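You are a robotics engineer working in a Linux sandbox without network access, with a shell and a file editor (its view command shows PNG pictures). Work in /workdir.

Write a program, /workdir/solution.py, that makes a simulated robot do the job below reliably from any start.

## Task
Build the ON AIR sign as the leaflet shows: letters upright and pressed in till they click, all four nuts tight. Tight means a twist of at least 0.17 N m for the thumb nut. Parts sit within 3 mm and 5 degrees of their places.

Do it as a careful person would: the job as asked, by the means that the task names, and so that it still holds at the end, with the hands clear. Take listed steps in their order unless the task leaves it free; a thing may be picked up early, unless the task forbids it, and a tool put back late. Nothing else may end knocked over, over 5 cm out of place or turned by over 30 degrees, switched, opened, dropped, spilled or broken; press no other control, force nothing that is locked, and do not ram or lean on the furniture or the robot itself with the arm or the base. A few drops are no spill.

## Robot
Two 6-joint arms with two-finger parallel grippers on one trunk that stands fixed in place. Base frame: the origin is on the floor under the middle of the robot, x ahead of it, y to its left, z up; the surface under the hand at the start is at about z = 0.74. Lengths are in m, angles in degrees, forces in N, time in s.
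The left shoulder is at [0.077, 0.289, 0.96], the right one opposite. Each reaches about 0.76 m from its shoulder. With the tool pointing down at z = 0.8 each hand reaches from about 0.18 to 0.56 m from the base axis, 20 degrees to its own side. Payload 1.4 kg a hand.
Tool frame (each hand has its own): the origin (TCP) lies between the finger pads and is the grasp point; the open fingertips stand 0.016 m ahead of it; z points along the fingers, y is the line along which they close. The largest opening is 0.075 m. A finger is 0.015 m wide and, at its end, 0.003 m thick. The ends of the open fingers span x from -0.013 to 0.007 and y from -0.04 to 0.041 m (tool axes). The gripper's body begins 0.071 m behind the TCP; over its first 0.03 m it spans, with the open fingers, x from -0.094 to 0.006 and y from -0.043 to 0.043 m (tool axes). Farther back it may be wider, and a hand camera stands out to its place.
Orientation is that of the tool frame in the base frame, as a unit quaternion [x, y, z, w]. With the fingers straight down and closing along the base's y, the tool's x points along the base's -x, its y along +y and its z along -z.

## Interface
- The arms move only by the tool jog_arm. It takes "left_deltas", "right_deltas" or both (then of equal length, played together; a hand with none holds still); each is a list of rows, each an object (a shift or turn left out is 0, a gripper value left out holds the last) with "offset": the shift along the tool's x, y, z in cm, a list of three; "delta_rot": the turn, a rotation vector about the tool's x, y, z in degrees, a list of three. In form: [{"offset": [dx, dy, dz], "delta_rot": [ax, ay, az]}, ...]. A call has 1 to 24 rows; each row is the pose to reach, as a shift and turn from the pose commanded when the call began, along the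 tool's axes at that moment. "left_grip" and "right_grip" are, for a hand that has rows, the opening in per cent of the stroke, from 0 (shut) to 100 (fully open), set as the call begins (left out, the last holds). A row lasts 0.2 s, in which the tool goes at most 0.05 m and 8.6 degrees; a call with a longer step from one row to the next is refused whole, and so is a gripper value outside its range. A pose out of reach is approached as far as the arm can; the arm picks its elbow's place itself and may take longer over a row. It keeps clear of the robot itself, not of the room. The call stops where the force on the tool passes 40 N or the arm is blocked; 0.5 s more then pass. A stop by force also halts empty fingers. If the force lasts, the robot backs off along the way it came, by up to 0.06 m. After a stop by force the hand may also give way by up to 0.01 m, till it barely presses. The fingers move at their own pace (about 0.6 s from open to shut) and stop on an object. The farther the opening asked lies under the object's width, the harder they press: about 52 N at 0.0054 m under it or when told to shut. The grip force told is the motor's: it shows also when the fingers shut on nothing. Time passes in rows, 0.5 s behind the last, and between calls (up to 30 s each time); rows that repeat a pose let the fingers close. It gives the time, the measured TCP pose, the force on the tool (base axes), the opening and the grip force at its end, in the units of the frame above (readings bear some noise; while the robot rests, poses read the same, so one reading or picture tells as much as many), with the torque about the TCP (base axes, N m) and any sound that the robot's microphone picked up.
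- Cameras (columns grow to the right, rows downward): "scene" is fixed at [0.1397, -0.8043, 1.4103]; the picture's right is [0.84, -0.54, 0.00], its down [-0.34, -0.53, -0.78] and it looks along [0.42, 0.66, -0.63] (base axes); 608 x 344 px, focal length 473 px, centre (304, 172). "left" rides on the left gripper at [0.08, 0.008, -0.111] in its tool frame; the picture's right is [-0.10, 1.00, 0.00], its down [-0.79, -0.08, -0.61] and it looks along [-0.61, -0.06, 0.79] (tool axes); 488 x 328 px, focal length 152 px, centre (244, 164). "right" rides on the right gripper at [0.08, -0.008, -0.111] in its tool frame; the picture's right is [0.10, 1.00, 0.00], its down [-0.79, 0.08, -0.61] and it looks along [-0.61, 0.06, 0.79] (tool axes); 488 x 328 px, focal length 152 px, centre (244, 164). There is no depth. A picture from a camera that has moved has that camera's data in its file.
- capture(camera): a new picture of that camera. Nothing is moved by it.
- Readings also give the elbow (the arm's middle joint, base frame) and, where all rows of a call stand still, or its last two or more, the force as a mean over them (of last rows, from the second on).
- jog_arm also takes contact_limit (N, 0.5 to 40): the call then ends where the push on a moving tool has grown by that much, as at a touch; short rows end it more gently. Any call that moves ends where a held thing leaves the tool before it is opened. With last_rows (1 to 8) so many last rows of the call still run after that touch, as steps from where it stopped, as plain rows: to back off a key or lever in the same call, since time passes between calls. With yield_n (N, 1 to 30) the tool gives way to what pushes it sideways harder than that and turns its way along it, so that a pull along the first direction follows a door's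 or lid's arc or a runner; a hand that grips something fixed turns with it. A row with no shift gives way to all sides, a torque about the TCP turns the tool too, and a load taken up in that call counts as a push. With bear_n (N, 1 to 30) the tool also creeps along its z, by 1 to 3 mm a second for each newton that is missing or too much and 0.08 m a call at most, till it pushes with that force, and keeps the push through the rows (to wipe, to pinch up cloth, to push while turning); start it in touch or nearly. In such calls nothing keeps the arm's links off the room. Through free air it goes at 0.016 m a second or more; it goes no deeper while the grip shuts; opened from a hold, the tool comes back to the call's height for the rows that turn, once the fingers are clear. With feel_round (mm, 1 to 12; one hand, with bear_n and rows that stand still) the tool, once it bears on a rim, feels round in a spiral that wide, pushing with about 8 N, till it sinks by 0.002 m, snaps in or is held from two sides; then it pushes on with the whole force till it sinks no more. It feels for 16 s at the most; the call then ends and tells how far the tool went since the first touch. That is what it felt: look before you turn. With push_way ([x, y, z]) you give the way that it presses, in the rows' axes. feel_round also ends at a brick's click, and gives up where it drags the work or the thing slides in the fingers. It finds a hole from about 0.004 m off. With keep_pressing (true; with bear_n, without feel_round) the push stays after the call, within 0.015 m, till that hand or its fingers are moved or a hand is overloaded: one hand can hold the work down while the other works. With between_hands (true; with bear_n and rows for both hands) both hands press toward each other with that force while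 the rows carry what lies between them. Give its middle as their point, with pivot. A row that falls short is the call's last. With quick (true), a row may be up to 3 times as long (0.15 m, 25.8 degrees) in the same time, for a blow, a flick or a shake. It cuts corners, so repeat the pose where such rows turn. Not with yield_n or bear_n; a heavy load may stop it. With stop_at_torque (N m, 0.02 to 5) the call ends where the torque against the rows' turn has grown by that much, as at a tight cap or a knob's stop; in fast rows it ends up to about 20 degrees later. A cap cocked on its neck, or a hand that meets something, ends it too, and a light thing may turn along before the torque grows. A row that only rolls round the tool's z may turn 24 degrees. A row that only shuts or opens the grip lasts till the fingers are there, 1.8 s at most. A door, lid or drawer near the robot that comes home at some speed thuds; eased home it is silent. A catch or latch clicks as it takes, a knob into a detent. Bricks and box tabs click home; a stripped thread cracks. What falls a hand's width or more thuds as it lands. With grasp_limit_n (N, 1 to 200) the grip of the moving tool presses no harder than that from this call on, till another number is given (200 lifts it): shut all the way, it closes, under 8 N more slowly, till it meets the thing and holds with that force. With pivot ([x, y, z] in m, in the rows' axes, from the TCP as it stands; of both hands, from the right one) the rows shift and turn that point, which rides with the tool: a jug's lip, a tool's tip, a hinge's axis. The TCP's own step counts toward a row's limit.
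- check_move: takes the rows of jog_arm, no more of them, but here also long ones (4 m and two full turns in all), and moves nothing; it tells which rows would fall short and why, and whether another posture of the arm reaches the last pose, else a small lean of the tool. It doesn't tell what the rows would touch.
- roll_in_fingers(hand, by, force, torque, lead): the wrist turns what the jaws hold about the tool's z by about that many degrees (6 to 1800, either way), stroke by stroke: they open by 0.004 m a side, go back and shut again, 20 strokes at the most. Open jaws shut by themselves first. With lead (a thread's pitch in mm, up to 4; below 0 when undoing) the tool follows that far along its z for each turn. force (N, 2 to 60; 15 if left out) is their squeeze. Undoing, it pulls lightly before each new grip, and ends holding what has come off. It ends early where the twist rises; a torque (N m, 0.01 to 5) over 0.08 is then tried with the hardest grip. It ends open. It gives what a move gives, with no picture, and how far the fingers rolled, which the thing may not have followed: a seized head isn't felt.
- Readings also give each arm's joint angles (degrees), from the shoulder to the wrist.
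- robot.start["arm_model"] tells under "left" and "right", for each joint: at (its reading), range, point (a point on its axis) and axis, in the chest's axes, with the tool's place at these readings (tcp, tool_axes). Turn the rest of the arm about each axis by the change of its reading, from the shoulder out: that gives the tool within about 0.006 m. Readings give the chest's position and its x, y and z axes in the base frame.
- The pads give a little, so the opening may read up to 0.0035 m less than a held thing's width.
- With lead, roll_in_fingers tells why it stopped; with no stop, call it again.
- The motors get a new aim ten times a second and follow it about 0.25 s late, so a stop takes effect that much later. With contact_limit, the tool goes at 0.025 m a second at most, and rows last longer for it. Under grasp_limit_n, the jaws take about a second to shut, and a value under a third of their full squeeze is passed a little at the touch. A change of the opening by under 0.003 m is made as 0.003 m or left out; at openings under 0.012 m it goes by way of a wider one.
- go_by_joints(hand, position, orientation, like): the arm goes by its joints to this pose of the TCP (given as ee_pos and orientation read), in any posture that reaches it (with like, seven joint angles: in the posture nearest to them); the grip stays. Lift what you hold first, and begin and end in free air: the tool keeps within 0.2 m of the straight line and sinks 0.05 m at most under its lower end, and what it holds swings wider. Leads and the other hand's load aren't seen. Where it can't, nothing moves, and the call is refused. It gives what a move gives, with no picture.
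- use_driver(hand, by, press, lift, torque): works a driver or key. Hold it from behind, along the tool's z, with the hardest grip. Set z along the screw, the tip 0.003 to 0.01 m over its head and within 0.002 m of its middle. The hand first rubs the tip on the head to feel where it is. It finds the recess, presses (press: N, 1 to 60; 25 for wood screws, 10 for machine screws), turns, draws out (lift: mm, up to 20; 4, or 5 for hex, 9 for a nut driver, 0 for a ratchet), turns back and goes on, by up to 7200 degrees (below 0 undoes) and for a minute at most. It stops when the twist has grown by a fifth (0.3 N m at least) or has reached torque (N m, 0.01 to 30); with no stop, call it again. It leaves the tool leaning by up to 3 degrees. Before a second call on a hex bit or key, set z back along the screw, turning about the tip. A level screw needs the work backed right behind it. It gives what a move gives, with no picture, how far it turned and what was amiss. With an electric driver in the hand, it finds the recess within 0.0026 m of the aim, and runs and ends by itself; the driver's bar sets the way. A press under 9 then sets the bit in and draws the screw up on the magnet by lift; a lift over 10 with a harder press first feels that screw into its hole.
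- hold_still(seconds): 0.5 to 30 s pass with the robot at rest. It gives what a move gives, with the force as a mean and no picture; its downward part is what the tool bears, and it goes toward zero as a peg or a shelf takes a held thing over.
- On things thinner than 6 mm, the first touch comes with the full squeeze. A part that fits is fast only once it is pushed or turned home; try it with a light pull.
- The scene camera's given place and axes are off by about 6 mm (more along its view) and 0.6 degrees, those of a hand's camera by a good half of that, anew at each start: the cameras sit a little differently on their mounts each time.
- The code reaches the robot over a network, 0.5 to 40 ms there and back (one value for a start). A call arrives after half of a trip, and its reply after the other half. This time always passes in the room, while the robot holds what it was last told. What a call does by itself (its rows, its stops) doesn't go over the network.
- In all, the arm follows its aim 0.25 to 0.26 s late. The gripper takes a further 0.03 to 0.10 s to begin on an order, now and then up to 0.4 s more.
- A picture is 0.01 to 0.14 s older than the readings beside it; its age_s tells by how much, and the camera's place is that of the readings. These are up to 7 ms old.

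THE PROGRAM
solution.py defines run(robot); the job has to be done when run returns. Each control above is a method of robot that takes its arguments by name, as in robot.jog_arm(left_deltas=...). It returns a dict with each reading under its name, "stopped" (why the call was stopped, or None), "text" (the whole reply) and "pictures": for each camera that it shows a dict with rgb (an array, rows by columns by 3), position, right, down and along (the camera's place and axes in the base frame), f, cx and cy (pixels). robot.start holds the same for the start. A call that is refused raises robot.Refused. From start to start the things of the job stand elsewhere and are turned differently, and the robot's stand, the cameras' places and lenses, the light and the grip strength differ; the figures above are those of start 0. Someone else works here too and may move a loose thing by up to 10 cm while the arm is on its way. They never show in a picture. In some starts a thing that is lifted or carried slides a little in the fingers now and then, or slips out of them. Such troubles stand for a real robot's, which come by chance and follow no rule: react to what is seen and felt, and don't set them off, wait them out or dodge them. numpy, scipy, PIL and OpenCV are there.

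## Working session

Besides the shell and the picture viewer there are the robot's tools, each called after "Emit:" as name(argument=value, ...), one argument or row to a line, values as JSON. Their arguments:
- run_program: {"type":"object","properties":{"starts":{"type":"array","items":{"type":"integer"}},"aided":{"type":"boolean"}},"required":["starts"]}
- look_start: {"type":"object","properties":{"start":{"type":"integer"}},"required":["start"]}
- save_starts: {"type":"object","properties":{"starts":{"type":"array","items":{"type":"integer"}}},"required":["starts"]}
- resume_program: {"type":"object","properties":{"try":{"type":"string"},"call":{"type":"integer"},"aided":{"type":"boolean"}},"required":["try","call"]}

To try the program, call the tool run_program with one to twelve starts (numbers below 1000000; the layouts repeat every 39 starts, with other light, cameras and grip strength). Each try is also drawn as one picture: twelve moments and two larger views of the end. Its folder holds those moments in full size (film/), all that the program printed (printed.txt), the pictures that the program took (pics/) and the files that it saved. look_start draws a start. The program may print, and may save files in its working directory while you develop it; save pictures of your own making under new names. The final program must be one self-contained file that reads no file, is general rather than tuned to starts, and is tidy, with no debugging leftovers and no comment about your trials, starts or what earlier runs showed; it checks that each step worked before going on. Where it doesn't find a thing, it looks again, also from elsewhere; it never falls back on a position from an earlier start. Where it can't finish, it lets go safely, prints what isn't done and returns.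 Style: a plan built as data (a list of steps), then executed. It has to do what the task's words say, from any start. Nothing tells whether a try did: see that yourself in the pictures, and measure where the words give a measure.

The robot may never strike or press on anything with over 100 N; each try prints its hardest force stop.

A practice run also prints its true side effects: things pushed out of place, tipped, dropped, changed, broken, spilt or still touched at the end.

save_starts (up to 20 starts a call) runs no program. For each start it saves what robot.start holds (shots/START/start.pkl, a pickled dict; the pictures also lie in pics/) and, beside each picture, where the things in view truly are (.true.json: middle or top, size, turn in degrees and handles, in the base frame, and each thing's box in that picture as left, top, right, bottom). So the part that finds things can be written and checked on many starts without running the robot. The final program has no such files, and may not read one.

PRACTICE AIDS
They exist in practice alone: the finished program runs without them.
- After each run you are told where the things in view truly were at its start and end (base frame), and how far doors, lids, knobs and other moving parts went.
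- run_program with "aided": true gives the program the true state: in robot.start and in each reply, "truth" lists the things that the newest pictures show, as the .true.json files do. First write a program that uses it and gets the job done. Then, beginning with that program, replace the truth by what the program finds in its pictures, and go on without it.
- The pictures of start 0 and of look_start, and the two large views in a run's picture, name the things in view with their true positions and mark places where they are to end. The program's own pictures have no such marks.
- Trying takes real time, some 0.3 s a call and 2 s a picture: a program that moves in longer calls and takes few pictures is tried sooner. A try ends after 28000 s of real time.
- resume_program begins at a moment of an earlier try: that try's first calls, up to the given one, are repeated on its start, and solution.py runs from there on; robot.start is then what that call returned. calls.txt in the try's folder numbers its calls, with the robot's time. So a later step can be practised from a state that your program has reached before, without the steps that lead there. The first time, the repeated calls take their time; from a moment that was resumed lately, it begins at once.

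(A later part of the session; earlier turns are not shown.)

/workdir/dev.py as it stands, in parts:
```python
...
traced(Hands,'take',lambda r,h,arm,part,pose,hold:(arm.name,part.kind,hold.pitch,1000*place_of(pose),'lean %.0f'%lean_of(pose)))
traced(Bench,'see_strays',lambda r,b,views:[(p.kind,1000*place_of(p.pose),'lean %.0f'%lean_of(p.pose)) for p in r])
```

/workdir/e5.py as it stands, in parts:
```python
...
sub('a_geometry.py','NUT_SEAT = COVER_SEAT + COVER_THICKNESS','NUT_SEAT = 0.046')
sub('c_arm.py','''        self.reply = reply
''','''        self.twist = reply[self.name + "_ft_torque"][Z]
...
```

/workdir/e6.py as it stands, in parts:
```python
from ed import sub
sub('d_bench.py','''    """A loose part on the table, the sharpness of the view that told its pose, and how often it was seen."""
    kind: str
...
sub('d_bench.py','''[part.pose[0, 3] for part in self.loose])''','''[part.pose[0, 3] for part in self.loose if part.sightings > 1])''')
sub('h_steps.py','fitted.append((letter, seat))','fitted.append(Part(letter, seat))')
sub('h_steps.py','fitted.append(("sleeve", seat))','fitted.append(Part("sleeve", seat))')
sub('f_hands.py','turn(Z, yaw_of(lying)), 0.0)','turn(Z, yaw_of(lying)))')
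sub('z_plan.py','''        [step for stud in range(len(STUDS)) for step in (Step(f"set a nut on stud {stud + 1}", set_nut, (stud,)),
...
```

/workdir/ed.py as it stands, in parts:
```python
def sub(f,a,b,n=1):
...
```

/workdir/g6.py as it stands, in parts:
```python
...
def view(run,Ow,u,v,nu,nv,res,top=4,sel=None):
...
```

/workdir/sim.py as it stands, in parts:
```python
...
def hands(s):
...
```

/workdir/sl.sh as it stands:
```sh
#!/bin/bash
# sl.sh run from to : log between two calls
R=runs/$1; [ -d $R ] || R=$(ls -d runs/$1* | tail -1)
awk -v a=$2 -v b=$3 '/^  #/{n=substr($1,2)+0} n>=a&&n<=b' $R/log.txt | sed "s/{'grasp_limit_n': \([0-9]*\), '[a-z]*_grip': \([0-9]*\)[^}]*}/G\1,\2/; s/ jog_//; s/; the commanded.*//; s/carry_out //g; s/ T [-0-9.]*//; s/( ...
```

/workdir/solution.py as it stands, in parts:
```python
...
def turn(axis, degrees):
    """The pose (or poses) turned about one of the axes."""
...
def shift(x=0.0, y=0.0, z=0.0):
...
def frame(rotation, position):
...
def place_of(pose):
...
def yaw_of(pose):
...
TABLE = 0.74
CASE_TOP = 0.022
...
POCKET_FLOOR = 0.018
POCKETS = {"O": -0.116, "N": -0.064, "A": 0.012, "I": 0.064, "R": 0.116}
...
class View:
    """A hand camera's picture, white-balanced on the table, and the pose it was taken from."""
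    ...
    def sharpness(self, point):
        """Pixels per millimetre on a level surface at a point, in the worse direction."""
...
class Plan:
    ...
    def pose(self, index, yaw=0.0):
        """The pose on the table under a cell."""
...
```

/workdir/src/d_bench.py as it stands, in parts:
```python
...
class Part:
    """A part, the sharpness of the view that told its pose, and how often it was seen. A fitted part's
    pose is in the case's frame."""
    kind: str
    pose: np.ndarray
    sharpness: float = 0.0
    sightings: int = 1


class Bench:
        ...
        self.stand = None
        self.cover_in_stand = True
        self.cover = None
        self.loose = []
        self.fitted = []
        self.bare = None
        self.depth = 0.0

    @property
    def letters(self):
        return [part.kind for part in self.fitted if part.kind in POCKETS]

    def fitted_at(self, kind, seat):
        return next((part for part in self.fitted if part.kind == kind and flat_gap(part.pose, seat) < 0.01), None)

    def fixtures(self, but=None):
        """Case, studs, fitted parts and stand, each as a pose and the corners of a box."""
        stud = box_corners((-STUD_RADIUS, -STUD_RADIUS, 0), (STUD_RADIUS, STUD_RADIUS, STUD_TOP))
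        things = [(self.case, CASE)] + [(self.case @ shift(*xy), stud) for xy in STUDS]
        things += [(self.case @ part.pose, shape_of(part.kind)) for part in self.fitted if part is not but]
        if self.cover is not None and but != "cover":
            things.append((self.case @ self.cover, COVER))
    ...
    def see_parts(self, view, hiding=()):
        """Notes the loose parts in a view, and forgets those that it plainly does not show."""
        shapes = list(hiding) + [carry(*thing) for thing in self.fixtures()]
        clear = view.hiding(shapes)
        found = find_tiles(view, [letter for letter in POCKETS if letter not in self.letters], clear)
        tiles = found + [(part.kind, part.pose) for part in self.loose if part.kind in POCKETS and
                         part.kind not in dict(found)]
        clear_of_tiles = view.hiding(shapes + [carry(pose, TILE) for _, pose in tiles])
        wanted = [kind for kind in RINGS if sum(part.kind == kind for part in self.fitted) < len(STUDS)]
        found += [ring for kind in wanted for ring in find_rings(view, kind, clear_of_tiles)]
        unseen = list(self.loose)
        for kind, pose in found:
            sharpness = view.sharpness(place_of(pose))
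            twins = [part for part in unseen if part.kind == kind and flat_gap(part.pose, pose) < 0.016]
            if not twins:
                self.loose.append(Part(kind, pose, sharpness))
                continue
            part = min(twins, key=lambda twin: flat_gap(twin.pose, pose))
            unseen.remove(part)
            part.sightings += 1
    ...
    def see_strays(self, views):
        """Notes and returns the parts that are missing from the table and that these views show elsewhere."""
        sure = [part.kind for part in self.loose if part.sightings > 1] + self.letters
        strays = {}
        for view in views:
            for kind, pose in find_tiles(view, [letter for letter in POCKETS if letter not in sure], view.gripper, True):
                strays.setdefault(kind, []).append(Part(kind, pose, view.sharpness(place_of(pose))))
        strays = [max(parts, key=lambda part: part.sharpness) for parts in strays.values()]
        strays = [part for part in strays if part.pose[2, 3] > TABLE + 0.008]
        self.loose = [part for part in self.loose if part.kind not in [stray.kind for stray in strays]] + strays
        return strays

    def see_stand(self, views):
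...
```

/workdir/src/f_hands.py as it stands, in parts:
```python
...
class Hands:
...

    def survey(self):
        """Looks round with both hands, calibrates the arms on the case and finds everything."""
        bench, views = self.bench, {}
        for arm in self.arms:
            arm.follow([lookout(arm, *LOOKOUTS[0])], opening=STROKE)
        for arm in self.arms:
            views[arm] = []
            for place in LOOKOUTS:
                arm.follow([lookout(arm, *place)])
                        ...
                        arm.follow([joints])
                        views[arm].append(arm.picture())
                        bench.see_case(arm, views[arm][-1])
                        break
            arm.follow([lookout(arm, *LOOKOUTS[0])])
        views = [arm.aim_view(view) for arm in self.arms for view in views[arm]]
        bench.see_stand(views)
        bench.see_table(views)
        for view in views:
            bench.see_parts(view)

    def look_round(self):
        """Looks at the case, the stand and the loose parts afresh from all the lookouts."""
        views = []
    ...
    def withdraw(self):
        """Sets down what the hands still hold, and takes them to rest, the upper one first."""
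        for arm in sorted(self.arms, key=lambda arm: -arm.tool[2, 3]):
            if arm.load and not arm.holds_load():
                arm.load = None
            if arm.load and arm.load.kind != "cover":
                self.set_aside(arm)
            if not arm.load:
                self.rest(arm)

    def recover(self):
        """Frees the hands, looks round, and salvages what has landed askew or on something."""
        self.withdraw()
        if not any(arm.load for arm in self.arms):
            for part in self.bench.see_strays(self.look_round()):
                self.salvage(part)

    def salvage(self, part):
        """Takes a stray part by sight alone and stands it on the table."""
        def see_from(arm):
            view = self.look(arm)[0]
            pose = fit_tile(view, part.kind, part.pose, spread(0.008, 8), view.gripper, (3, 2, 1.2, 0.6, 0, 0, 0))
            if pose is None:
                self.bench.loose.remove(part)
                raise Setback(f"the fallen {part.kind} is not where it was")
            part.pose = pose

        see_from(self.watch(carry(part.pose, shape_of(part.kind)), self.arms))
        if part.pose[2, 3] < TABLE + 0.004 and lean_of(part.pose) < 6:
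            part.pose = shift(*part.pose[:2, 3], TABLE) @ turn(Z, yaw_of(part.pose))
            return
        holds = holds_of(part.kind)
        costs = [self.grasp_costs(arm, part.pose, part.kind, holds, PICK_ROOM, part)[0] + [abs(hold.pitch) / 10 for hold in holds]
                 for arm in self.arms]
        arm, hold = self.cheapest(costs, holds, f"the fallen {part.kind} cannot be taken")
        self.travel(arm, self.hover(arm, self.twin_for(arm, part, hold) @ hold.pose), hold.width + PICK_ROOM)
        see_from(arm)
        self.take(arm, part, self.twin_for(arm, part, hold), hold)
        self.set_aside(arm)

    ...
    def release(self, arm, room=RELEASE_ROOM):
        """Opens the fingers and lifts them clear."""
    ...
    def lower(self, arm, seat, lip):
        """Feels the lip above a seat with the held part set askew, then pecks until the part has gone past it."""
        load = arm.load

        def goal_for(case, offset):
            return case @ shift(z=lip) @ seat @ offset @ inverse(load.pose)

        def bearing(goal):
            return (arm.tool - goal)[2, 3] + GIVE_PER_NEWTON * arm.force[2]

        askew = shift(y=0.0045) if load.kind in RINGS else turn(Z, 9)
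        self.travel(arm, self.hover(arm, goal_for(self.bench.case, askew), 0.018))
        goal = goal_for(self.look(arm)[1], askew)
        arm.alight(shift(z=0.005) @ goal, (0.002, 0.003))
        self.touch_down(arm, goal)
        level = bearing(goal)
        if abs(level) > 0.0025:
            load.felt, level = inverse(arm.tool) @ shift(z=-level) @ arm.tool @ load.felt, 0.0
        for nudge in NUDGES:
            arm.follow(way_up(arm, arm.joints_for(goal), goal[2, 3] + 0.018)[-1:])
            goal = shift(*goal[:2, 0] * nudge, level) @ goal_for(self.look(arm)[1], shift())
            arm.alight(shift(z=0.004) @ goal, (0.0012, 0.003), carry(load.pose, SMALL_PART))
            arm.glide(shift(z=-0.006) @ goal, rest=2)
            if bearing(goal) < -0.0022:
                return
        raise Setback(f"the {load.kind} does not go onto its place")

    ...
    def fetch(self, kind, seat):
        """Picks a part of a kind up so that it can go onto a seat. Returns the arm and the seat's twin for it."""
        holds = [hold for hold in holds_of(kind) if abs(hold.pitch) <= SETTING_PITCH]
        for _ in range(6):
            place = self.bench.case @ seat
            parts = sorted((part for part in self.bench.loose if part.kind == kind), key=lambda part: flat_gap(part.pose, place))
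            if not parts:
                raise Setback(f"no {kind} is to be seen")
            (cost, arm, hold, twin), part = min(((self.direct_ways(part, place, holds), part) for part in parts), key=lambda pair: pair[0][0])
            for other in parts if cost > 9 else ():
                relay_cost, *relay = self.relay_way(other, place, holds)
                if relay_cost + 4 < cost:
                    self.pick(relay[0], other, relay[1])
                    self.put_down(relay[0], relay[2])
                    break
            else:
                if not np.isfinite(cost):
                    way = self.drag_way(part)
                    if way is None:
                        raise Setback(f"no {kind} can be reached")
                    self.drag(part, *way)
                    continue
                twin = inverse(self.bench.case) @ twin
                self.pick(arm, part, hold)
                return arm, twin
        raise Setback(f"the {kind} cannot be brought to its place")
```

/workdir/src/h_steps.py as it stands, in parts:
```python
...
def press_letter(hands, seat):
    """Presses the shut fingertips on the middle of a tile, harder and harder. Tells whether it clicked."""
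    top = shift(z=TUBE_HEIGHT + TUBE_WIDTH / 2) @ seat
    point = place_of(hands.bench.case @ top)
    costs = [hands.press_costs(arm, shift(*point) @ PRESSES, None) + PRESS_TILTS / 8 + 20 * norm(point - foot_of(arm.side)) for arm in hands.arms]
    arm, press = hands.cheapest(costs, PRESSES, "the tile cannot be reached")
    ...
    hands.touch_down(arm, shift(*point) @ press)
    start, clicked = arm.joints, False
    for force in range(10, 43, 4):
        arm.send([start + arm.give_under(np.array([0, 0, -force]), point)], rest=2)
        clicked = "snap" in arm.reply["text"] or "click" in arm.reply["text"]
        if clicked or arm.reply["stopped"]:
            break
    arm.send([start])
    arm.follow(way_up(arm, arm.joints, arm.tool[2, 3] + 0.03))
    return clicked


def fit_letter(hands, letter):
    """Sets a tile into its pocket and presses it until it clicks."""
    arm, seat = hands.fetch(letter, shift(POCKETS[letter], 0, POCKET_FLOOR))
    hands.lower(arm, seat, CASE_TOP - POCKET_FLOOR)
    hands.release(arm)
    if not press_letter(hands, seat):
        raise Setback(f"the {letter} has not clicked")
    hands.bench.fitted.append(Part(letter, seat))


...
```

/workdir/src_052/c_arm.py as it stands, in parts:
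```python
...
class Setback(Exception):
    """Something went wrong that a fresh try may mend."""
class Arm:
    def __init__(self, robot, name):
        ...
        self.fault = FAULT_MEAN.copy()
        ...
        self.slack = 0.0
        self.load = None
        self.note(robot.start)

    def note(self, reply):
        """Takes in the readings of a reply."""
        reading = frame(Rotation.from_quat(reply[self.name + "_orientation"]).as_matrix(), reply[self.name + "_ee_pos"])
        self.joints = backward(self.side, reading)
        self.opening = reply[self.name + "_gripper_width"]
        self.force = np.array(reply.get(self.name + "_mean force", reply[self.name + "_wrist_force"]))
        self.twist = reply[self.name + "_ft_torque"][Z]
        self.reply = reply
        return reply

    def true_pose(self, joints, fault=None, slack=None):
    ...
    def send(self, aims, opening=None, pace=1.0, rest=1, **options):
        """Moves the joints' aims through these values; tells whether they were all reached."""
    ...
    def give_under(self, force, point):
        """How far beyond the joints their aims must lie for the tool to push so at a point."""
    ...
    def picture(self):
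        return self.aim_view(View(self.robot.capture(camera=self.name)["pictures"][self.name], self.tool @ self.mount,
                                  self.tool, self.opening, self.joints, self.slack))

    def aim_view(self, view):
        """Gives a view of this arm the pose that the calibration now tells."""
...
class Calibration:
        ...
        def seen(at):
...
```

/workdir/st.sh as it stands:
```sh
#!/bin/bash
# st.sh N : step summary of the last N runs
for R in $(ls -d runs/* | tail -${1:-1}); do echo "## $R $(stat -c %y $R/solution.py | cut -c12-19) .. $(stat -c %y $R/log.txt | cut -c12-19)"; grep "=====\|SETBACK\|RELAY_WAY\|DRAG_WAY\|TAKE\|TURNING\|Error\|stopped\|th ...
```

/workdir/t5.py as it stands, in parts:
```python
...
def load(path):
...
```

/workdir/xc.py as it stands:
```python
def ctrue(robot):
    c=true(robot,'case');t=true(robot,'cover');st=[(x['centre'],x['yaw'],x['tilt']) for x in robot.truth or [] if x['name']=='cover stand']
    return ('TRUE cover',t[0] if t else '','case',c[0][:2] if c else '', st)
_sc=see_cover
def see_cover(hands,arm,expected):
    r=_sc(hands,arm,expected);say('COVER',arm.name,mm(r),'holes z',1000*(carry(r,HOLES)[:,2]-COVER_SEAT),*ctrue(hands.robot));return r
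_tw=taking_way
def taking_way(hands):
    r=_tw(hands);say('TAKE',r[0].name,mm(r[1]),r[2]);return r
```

Emit:
run_program(
  starts=[2,3,21],
  aided=true,
)

```text
start 2: the program ran to its end; ended at 321 s after 219 calls; force stops 0; side effects: none; picture: runs/053_start2/film.png
truly, at the start (base frame, m): sign case middle [0.357, -0.099, 0.768], turned -91.0 degrees; spacer sleeve middle [0.252, 0.036, 0.75], turned 129.0 degrees; spacer sleeve middle [0.264, -0.202, 0.75], turned 138.0 degrees; spacer sleeve middle [0.193, -0.105, 0.75], turned 35.0 degrees; spacer sleeve middle [0.379, -0.425, 0.75], turned 100.0 degrees; clear cover middle [0.462, -0.104, 0.802], turned -88.0 degrees; red letter tile middle [0.44, 0.135, 0.749], turned 80.0 degrees; orange letter tile middle [0.27, 0.259, 0.749], turned 10.0 degrees; yellow letter tile middle [0.455, 0.251, 0.749], turned -43.0 degrees; green letter tile middle [0.343, 0.355, 0.749], turned -18.0 degrees; blue letter tile middle [0.241, 0.161, 0.749], turned -20.0 degrees; thumb nut middle [0.365, -0.369, 0.747], turned 90.0 degrees; thumb nut middle [0.442, -0.441, 0.747], turned -174.0 degrees; thumb nut middle [0.531, 0.001, 0.747], turned -157.0 degrees; thumb nut middle [0.298, -0.387, 0.747], turned 173.0 degrees; cover stand middle [0.462, -0.104, 0.752], turned -88.0 degrees
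truly, at the end (base frame, m): sign case middle [0.357, -0.099, 0.768], turned -91.0 degrees; spacer sleeve middle [0.252, 0.036, 0.75], turned 129.0 degrees; spacer sleeve middle [0.264, -0.202, 0.75], turned 138.0 degrees; spacer sleeve middle [0.193, -0.105, 0.75], turned 35.0 degrees; spacer sleeve middle [0.379, -0.425, 0.75], turned 100.0 degrees; clear cover middle [0.462, -0.104, 0.802], turned -88.0 degrees; red letter tile middle [0.36, 0.017, 0.766], turned -92.0 degrees; orange letter tile middle [0.358, -0.035, 0.766], turned -91.0 degrees; yellow letter tile middle [0.356, -0.111, 0.766], turned -92.0 degrees; green letter tile middle [0.343, 0.355, 0.749], turned -18.0 degrees; blue letter tile middle [0.241, 0.161, 0.749], turned -20.0 degrees; thumb nut middle [0.365, -0.369, 0.747], turned 90.0 degrees; thumb nut middle [0.442, -0.441, 0.747], turned -174.0 degrees; thumb nut middle [0.531, 0.001, 0.747], turned -157.0 degrees; thumb nut middle [0.298, -0.387, 0.747], turned 173.0 degrees; cover stand middle [0.462, -0.104, 0.752], turned -88.0 degrees
The sign is built.

start 3: the program ran to its end; ended at 384 s after 267 calls; force stops 0; side effects: none; picture: runs/053_start3/film.png
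truly, at the start (base frame, m): sign case middle [0.423, -0.025, 0.768], turned -91.0 degrees; spacer sleeve middle [0.233, -0.291, 0.75], turned -80.0 degrees; spacer sleeve middle [0.261, 0.003, 0.75], turned -177.0 degrees; spacer sleeve middle [0.286, -0.18, 0.75], turned 30.0 degrees; spacer sleeve middle [0.468, -0.377, 0.75], turned -15.0 degrees; clear cover middle [0.525, 0.0, 0.802], turned -90.0 degrees; red letter tile middle [0.35, 0.224, 0.749], turned -48.0 degrees; orange letter tile middle [0.583, 0.276, 0.749], turned 84.0 degrees; yellow letter tile middle [0.369, 0.372, 0.749], turned -163.0 degrees; green letter tile middle [0.314, 0.05, 0.749], turned -165.0 degrees; blue letter tile middle [0.302, 0.137, 0.749], turned 29.0 degrees; thumb nut middle [0.595, 0.055, 0.747], turned -147.0 degrees; thumb nut middle [0.317, -0.021, 0.747], turned 33.0 degrees; thumb nut middle [0.377, -0.357, 0.747], turned -171.0 degrees; thumb nut middle [0.51, -0.27, 0.747], turned 73.0 degrees; cover stand middle [0.525, 0.0, 0.752], turned -90.0 degrees
truly, at the end (base frame, m): sign case middle [0.423, -0.025, 0.768], turned -91.0 degrees; spacer sleeve middle [0.233, -0.291, 0.75], turned -80.0 degrees; spacer sleeve middle [0.261, 0.003, 0.75], turned -177.0 degrees; spacer sleeve middle [0.286, -0.18, 0.75], turned 30.0 degrees; spacer sleeve middle [0.468, -0.377, 0.75], turned -15.0 degrees; clear cover middle [0.525, 0.0, 0.802], turned -90.0 degrees; red letter tile middle [0.426, 0.091, 0.766], turned -91.0 degrees; orange letter tile middle [0.425, 0.039, 0.766], turned 89.0 degrees; yellow letter tile middle [0.423, -0.037, 0.766], turned -91.0 degrees; green letter tile middle [0.314, 0.05, 0.749], turned -165.0 degrees; blue letter tile middle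 [0.302, 0.137, 0.749], turned 29.0 degrees; thumb nut middle [0.595, 0.055, 0.747], turned -147.0 degrees; thumb nut middle [0.317, -0.021, 0.747], turned 33.0 degrees; thumb nut middle [0.377, -0.357, 0.747], turned -171.0 degrees; thumb nut middle [0.51, -0.27, 0.747], turned 73.0 degrees
Setback (press in the letter A): the A is not in the fingers
The sign is built.

start 21: the program ran to its end; ended at 678 s after 434 calls; force stops 1, the hardest at 40 N; side effects: none; picture: runs/053_start21/film.png
truly, at the start (base frame, m): sign case middle [0.525, 0.054, 0.768], turned -90.0 degrees; spacer sleeve middle [0.524, -0.168, 0.75], turned 24.0 degrees; spacer sleeve middle [0.35, -0.171, 0.75], turned 48.0 degrees; spacer sleeve middle [0.668, -0.238, 0.75], turned 23.0 degrees; spacer sleeve middle [0.384, -0.024, 0.75], turned 43.0 degrees; clear cover middle [0.653, 0.049, 0.802], turned -75.0 degrees; red letter tile middle [0.418, 0.438, 0.749], turned -31.0 degrees; orange letter tile middle [0.637, 0.359, 0.749], turned 158.0 degrees; yellow letter tile middle [0.407, 0.089, 0.749], turned -62.0 degrees; green letter tile middle [0.52, 0.337, 0.749], turned 53.0 degrees; blue letter tile middle [0.386, 0.241, 0.749], turned 142.0 degrees; thumb nut middle [0.521, -0.219, 0.747], turned -156.0 degrees; thumb nut middle [0.434, -0.29, 0.747], turned -105.0 degrees; thumb nut middle [0.422, -0.099, 0.747], turned 88.0 degrees; thumb nut middle [0.515, -0.286, 0.747], turned -61.0 degrees; cover stand middle [0.653, 0.049, 0.752], turned -75.0 degrees
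truly, at the end (base frame, m): sign case middle [0.39, -0.06, 0.778], turned -86.0 degrees; spacer sleeve middle [0.524, -0.168, 0.75], turned 24.0 degrees; spacer sleeve middle [0.349, -0.175, 0.751], turned 48.0 degrees; spacer sleeve middle [0.668, -0.238, 0.75], turned 23.0 degrees; spacer sleeve middle [0.337, -0.023, 0.75], turned 87.0 degrees; clear cover middle [0.653, 0.049, 0.802], turned -75.0 degrees; red letter tile middle [0.381, 0.055, 0.775], turned -86.0 degrees; orange letter tile middle [0.385, 0.003, 0.775], turned 94.0 degrees; yellow letter tile middle [0.39, -0.072, 0.775], turned -86.0 degrees; green letter tile middle [0.52, 0.337, 0.749], turned 53.0 degrees; blue letter tile middle [0.322, 0.249, 0.75], turned 179.0 degrees; thumb nut middle [0.521, -0.219, 0.747], turned -156.0 degrees; thumb nut middle [0.434, -0.29, 0.747], turned -105.0 degrees; thumb nut middle [0.455, -0.092, 0.747], turned 62.0 degrees; thumb nut middle [0.515, -0.286, 0.747], turned -61.0 degrees
Setback (press in the letter A): the A has not clicked
Setback (press in the letter A): the A cannot be taken so
Setback (press in the letter A): the A is not where it was
Setback (press in the letter A): the A is not where it was
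Setback (press in the letter A): no A can be reached
Not done: press in the letter A
```

```bash
cd /workdir && ./st.sh 3; grep -n "snap" runs/053*/log.txt | sed 's/.*start//; s/jog_.*F/F/; s/ w .*//' | tr -s ' ' | tr '\n' ';'; echo; n=$(grep -B30 "has not clicked" runs/053_start21/log.txt | grep -o "^  #[0-9]*" | head -1 | tr -d ' #'); ./sl.sh 053_start21 $n $((n+45)) 170
```

```text
## runs/053_start2 01:55:05 .. 01:59:02
[0 0s] [1 64s] TAKE ('left', 'O', 0, array([439.26, 134.91, 743.7 ]), 'lean 0') (4.7s) [2 148s] TAKE ('left', 'N', -5, array([267.87, 259.05, 747.34]), 'lean 0') (4.6s) [3 186s] TAKE ('left', 'A', 10, array([454.22, 253.03, 745.96]), 'lean 0') (3.3s) 
## runs/053_start21 01:55:03 .. 02:02:57
[0 0s] [1 61s] TAKE ('left', 'O', 0, array([419.48, 442.37, 742.6 ]), 'lean 0') (3.1s) [2 100s] TAKE ('left', 'N', 33, array([639.07, 363.17, 741.74]), 'lean 0') (4.8s) TAKE ('left', 'N', 5, array([464. , 299.8, 742.2]), 'lean 0') (4.7s) [3 162s] TAKE ('left', 'A', 17, array([410.03, 93.11, 742.39]), 'lean 0') (2.6s)  #238 327.5 stopped in row 3 (left hand): the arm was blocked (hand on something outside) SETBACK the A has not clicked < run run fit_letter TAKE ('left', 'A', 17, array([527.56, 47.04, 760.73]), 'lean 2') (4.5s) SETBACK the A cannot be taken so < g pick find <lambda> twin_for TAKE ('left', 'A', 0, array([404.68, 159.16, 758.08]), 'lean 3') (3.1s) SETBACK the A is not where it was < fit_letter fetch g pick find TAKE ('right', 'A', 0, array([387.34, -63.45, 770.99]), 'lean 15') (3.6s)  #381 579.9 stopped in row 1 (right hand): the force on the tool passed its limit at 40 N (the readings are from after the stop) SETBACK the A is not where it was < fit_letter fetch g pick find TAKE ('right', 'A', 0, array([388.49, -67.78, 769. ]), 'lean 13') (5.2s) DRAG_WAY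 ('A', array([ 0.4 , -0.06])) (0.6s) SETBACK no A can be reached < run fit_letter fetch 
## runs/053_start3 01:55:03 .. 01:59:44
[0 0s] [1 65s] TAKE ('left', 'O', 0, array([358.12, 224.8 , 741.31]), 'lean 1') (3.1s) [2 123s] TAKE ('left', 'N', 5, array([593.23, 272.57, 743.37]), 'lean 0') (3.0s) [3 158s] TAKE ('left', 'A', 5, array([378.61, 370.91, 743.33]), 'lean 0') (2.6s)  #161 232.6 stopped in row 3 (left hand): the held thing left the tool SETBACK the A is not in the fingers < g lower g look gauge TAKE ('right', 'A', 0, array([428.88, -38.26, 760.04]), 'lean 1') (3.3s) TAKE ('right', 'A', 0, array([318.76, -80.15, 741.79]), 'lean 0') (4.6s) 
2/log.txt:142: #124 183.7 F [0.05, -0.74, 20.87];2/log.txt:196: #165 243.5 F [0.08, 0.68, 19.18];2/log.txt:261: #216 315.3 F [0.67, 0.31, 19.66];21/log.txt:93: #78 126.3 F [-0.68, 0.22, 15.57];21/log.txt:184: #148 217.7 F [-0.86, 0.32, 17.22];21/log.txt:265: #217 300.8 F [1.37, -0.98, 2.51];3/log.txt:112: #96 145.8 F [-1.74, 1.02, 28.75];3/log.txt:165: #136 198.2 F [-0.62, -0.11, 22.16];3/log.txt:337: #264 377.7 F [0.17, 0.12, 23.85];
 #214 297.2 l n=3 [519.4 42.5 799. ] F [0.1, 0.5, -1.0] w 0.041 
 #215 298.4 l n=3 [523.6 37.9 801. ] F [-2.8, 0.9, -0.2] w 0.041 
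 #216 299.5 l n=3 [519.5 40.8 790.7] F [-0.1, 0.1, 0.7] w 0.041 
 #217 300.8 l n=4 [519.4 40. 781.4] F [1.37, -0.98, 2.51] w 0.041 heard: snap
LOWER [ 0.03 -1. -0.13 -0.17 0.17 -0.16] 
 #218 301.7 l n=1 G200,62 [519.3 40.4 781. ] F [-0.54, 0.37, 1.01] w 0.047 
 #219 303.2 l n=5 [520.2 41.4 810.8] F [-1.1, 0.0, -0.1] w 0.047 
 #220 304.7 l n=1 G200,0 [520.3 41.4 811.1] F [0.84, -0.84, -0.56] w 0.0 
 #221 308.8 l n=18 [523.2 44.5 818.4] F [0.08, 0.4, 0.05] w 0.0 
(pic 38) LOOK case [ 0.6 -0.36 -0.27 -0.08] 
 #223 310.0 l n=3 [518.3 41.6 808.1] F [0.5, -0.5, 1.3] w 0.0 
 #224 311.1 l n=3 [518.1 42.6 802.2] F [0.9, -0.4, 0.1] w 0.0 
 #225 312.3 l n=3 [524.1 40.3 803.4] F [-0.5, -0.1, -0.2] w 0.0 
 #226 313.4 l n=3 [516.5 46.6 806.5] F [0.6, -0.4, 0.2] w 0.0 
 #227 314.5 l n=3 [521.8 44.1 802.4] F [0.7, -1.1, 0.6] w 0.0 
 #228 315.6 l n=3 [520.2 43.7 797.8] F [-2.6, 0.9, 0.0] w 0.0 
 #229 317.0 l n=4 [519.5 43.2 791.4] F [-2.83, 2.12, 0.57] w 0.0 
 #230 318.3 l n=4 [520.5 43.3 791.3] F [-3.65, 2.48, 1.38] w 0.0 
 #231 319.6 l n=4 [522.2 41.6 791. ] F [-0.09, -0.28, 4.86] w 0.0 
TOUCH_DOWN rise 34.9 
 #232 320.8 l n=3 [520.9 41.7 789.4] F [-1.92, 1.54, 7.58] w 0.0 
 #233 321.9 l n=3 [520.8 41.7 788.7] F [0.43, 0.0, 13.21] w 0.0 
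 #234 323.0 l n=3 [520.8 42.8 788. ] F [0.7, -0.45, 16.16] w 0.0 
 #235 324.1 l n=3 [519.5 41.9 787. ] F [-0.77, 0.77, 19.47] w 0.0 
 #236 325.3 l n=3 [517.7 42.7 784.6] F [0.26, 0.23, 23.91] w 0.0 
 #237 326.4 l n=3 [516.6 44. 782. ] F [0.37, -0.01, 26.85] w 0.0 
 #238 327.5 l n=3 [522.8 42.6 790.8] F [0.18, 0.61, 29.3] w 0.0 stopped in row 3 (left hand): the arm was blocked (hand on something outside)
 #239 328.4 l n=2 [523.1 42.7 790.9] F [-1.0, 0.9, 2.6] w 0.0 
 #240 330.0 l n=5 [516.2 44.4 809.2] F [-1.2, 0.4, -0.5] w 0.0 
SETBACK the A has not clicked < run run fit_letter
CHECKPOINT r240 240
 #241 334.1 l n=18 [279.8 417.1 927.9] F [1.66, 0.54, 0.54] w 0.0 
 #242 335.4 l n=4 [273.4 415.1 928.4] F [1.45, 0.58, 0.42] w 0.0 
(pic 39) LOOK case [ 0.07 0.24 -0.62 -0.02] 
 #244 337.7 l n=8 [460.3 437.8 915.5] F [-2.28, -0.4, -0.61] w 0.0 
(pic 40) LOOK case [ 0.34 0.37 -0.43 -0.06] 
 #246 340.3 l n=10 [577.5 315.3 919.5] F [-3.23, -0.27, -0.57] w 0.0 
(pic 41) LOOK case [ 1.89 2.54 -0.67 1.14] 
 #248 343.2 l n=9 [516.2 95.3 929.8] F [-3.07, 0.94, -0.38] w 0.0 
(pic 42) LOOK case [-0.84 0.31 -0.41 0.06] 
 #250 346.4 l n=13 [394. 100.4 917.3] F [2.22, -1.63, 0.3] w 0.0 
(pic 43) LOOK case [ 0.65 -0.62 -0.27 -0.1 ] 
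 #252 350.3 l n=16 [354.9 75.9 929.4] F [1.98, -1.44, 0.38] w 0.0 
(pic 44) LOOK case [-0.31 0.42 -0.28 -0. ] 
 #254 353.5 l n=13 [277.3 418.3 928.9] F [1.19, 0.45, -0.07] w 0.0 
 #255 354.8 r n=4 [ 272. -430.8 930.2] F [1.05, -1.07, 0.3] w 0.075 
(pic 45) LOOK case [ 0.12 1.12 -0.7 -0.13] 
 #257 357.1 r n=8 [ 454.2 -447.9 922.5] F [-2.53, 0.88, -0.62] w 0.075 
(pic 46) LOOK 
 #259 359.7 r n=10 [ 573.9 -324.6 921.6] F [-2.6, 0.25, -0.09] w 0.075 
```

View /workdir/runs/053_start21/film.png

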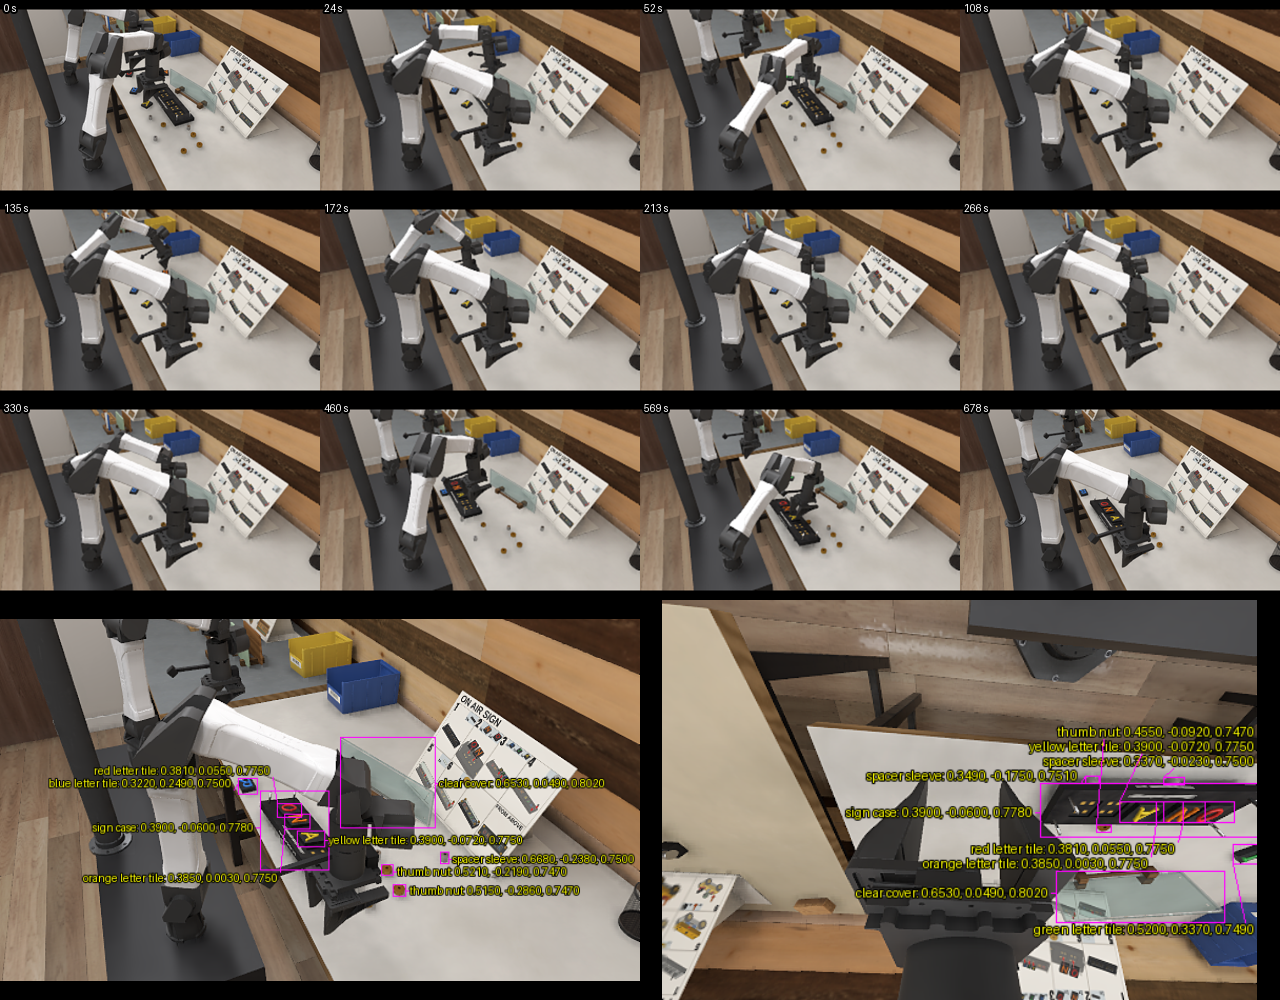

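```bash
cd /workdir && python3 - <<'E'
from ed import sub
sub('c_arm.py','''        self.load = None
        self.note(robot.start)
''','''        self.load = None
        self.heard_click = False
        self.note(robot.start)

    def hear(self, reply):
        self.heard_click |= any(sound in reply.get("text", "").partition("heard:")[2] for sound in ("snap", "click"))
        return reply
''')
sub('c_arm.py','''        self.reply = reply
        return reply
''','''        self.reply = self.hear(reply)
        return reply
''')
sub('c_arm.py','''        return self.aim_view(View(self.robot.capture(camera=self.name)["pictures"][self.name], self.tool @ self.mount,
                                  self.tool, self.opening, self.joints, self.slack))''','''        picture = self.hear(self.robot.capture(camera=self.name))["pictures"][self.name]
        return View(picture, self.tool @ self.mount, self.tool, self.opening, self.joints, self.slack)''')
sub('f_hands.py','''    def survey(self):''','''    @property
    def clicked(self):
        """Whether the letter now being fitted has been heard to click home."""
        return len(self.bench.letters) < len(POCKETS) and any(arm.heard_click for arm in self.arms)

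    def survey(self):''')
sub('f_hands.py','''            if arm.load and arm.load.kind != "cover":
''','''            if arm.load and self.clicked:
                self.release(arm)
            if arm.load and arm.load.kind != "cover":
''')
sub('f_hands.py','''        """Frees the hands, looks round, and salvages what has landed askew or on something."""
        self.withdraw()
        if not any(arm.load for arm in self.arms):
            for part in self.bench.see_strays(self.look_round()):
                self.salvage(part)
''','''        self.withdraw()
        if not any(arm.load for arm in self.arms):
            self.look_round()
''')
sub('f_hands.py','''        for view in views:
            self.bench.see_parts(view)
        return views

    def withdraw''','''        for view in views:
            self.bench.see_parts(view)
        self.bench.see_strays(views)

    def withdraw''')
sub('f_hands.py','''            part.pose = shift(*part.pose[:2, 3], TABLE) @ turn(Z, yaw_of(part.pose))
''','''            part.pose, part.astray = shift(*part.pose[:2, 3], TABLE) @ turn(Z, yaw_of(part.pose)), False
''')
sub('f_hands.py','''            if bearing(goal) < -0.0022:''','''            if bearing(goal) < -0.0022 or self.clicked:''')
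sub('f_hands.py','''            place = self.bench.case @ seat
            parts = sorted(''','''            for part in [part for part in self.bench.loose if part.kind == kind and part.astray]:
                self.salvage(part)
            place = self.bench.case @ seat
            parts = sorted(''')
sub('d_bench.py','''    """A part, the sharpness of the view that told its pose, and how often it was seen. A fitted part's
    pose is in the case's frame."""''','''    """A part, the sharpness of the view that told its pose, how often it was seen, and whether it has
    landed askew or on something. A fitted part's pose is in the case's frame."""''')
sub('d_bench.py','''    sightings: int = 1
''','''    sightings: int = 1
    astray: bool = False
''')
sub('d_bench.py','''        unseen = list(self.loose)
''','''        unseen = [part for part in self.loose if not part.astray]
''')
sub('d_bench.py','''        """Notes and returns the parts that are missing from the table and that these views show elsewhere."""
''','''        """Notes the parts that are missing from the table and that these views show elsewhere."""
        self.loose = [part for part in self.loose if not part.astray]
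''')
sub('d_bench.py','Part(kind, pose, view.sharpness(place_of(pose))))\n        strays = [max','Part(kind, pose, view.sharpness(place_of(pose)), astray=True))\n        strays = [max')
sub('d_bench.py',''' + strays
        return strays
''',''' + strays
''')
sub('h_steps.py''','''harder and harder. Tells whether it clicked."""''','''harder and harder, until it clicks."""''')
sub('h_steps.py','''    start, clicked = arm.joints, False
    for force in range(10, 43, 4):
        arm.send([start + arm.give_under(np.array([0, 0, -force]), point)], rest=2)
        clicked = "snap" in arm.reply["text"] or "click" in arm.reply["text"]
        if clicked or arm.reply["stopped"]:
            break
''','''    start = arm.joints
    for force in range(10, 43, 4):
        if hands.clicked or not arm.send([start + arm.give_under(np.array([0, 0, -force]), point)], rest=2):
            break
''')
sub('h_steps.py','''0.03))
    return clicked
''','''0.03))
''')
sub('h_steps.py','''    arm, seat = hands.fetch(letter, shift(POCKETS[letter], 0, POCKET_FLOOR))
    hands.lower(arm, seat, CASE_TOP - POCKET_FLOOR)
    hands.release(arm)
    if not press_letter(hands, seat):
        raise Setback(f"the {letter} has not clicked")
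    hands.bench.fitted.append(Part(letter, seat))
''','''    bench, seat = hands.bench, shift(POCKETS[letter], 0, POCKET_FLOOR)
    if not hands.clicked:
        arm, twin = hands.fetch(letter, seat)
        hands.lower(arm, twin, CASE_TOP - POCKET_FLOOR)
        hands.release(arm)
    if not hands.clicked:
        press_letter(hands, seat)
    if not hands.clicked:
        raise Setback(f"the {letter} has not clicked")
    bench.loose = [part for part in bench.loose if part.kind != letter]
    bench.fitted.append(Part(letter, seat))
    for arm in hands.arms:
        arm.heard_click = False
''')
E
sed -i "s/for p in r\])$/for p in b.loose if p.astray])/" dev.py; grep -h -o "heard: .*" runs/*/log.txt | sort | uniq -c; sed -i 's/\\|TAKE\\|/\\|TAKE.*array.*) [0-9]*$\\|SEE_STRAYS\\|/' st.sh; sed -i "s/say('TAKE',r\[0\]/say('COVERWAY',r[0]/" xc.py; cat > st.sh <<'E'
#!/bin/bash
# st.sh N : step summary of the last N runs
for R in $(ls -d runs/* | tail -${1:-1}); do echo "## $R $(stat -c %y $R/solution.py | cut -c12-16)..$(stat -c %y $R/log.txt | cut -c12-16)"; grep "=====\|SETBACK\|DRAG_WAY\|COVERWAY\|SEE_STRAYS \[(\|TURNING\|Error\|stopped\|thud\|crack" $R/log.txt | sed 's/=====STEP \([0-9]*\) .*/[\1]/; s/ [0-9.]* jog_.*stopped/ stopped/; s/; the commanded.*//; s/carry_out //g; s/ g / /g; s/run //g; s/([0-9.]*s)//; s/array//g; s/SETBACK/!/; s/ in row [0-9]*//' | tr -s ' ' | cut -c1-170 | tr '\n' ' '; echo; done
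E
python3 build.py dev.py xc.py xr.py xs.py
```

```text
     20 heard: snap
```

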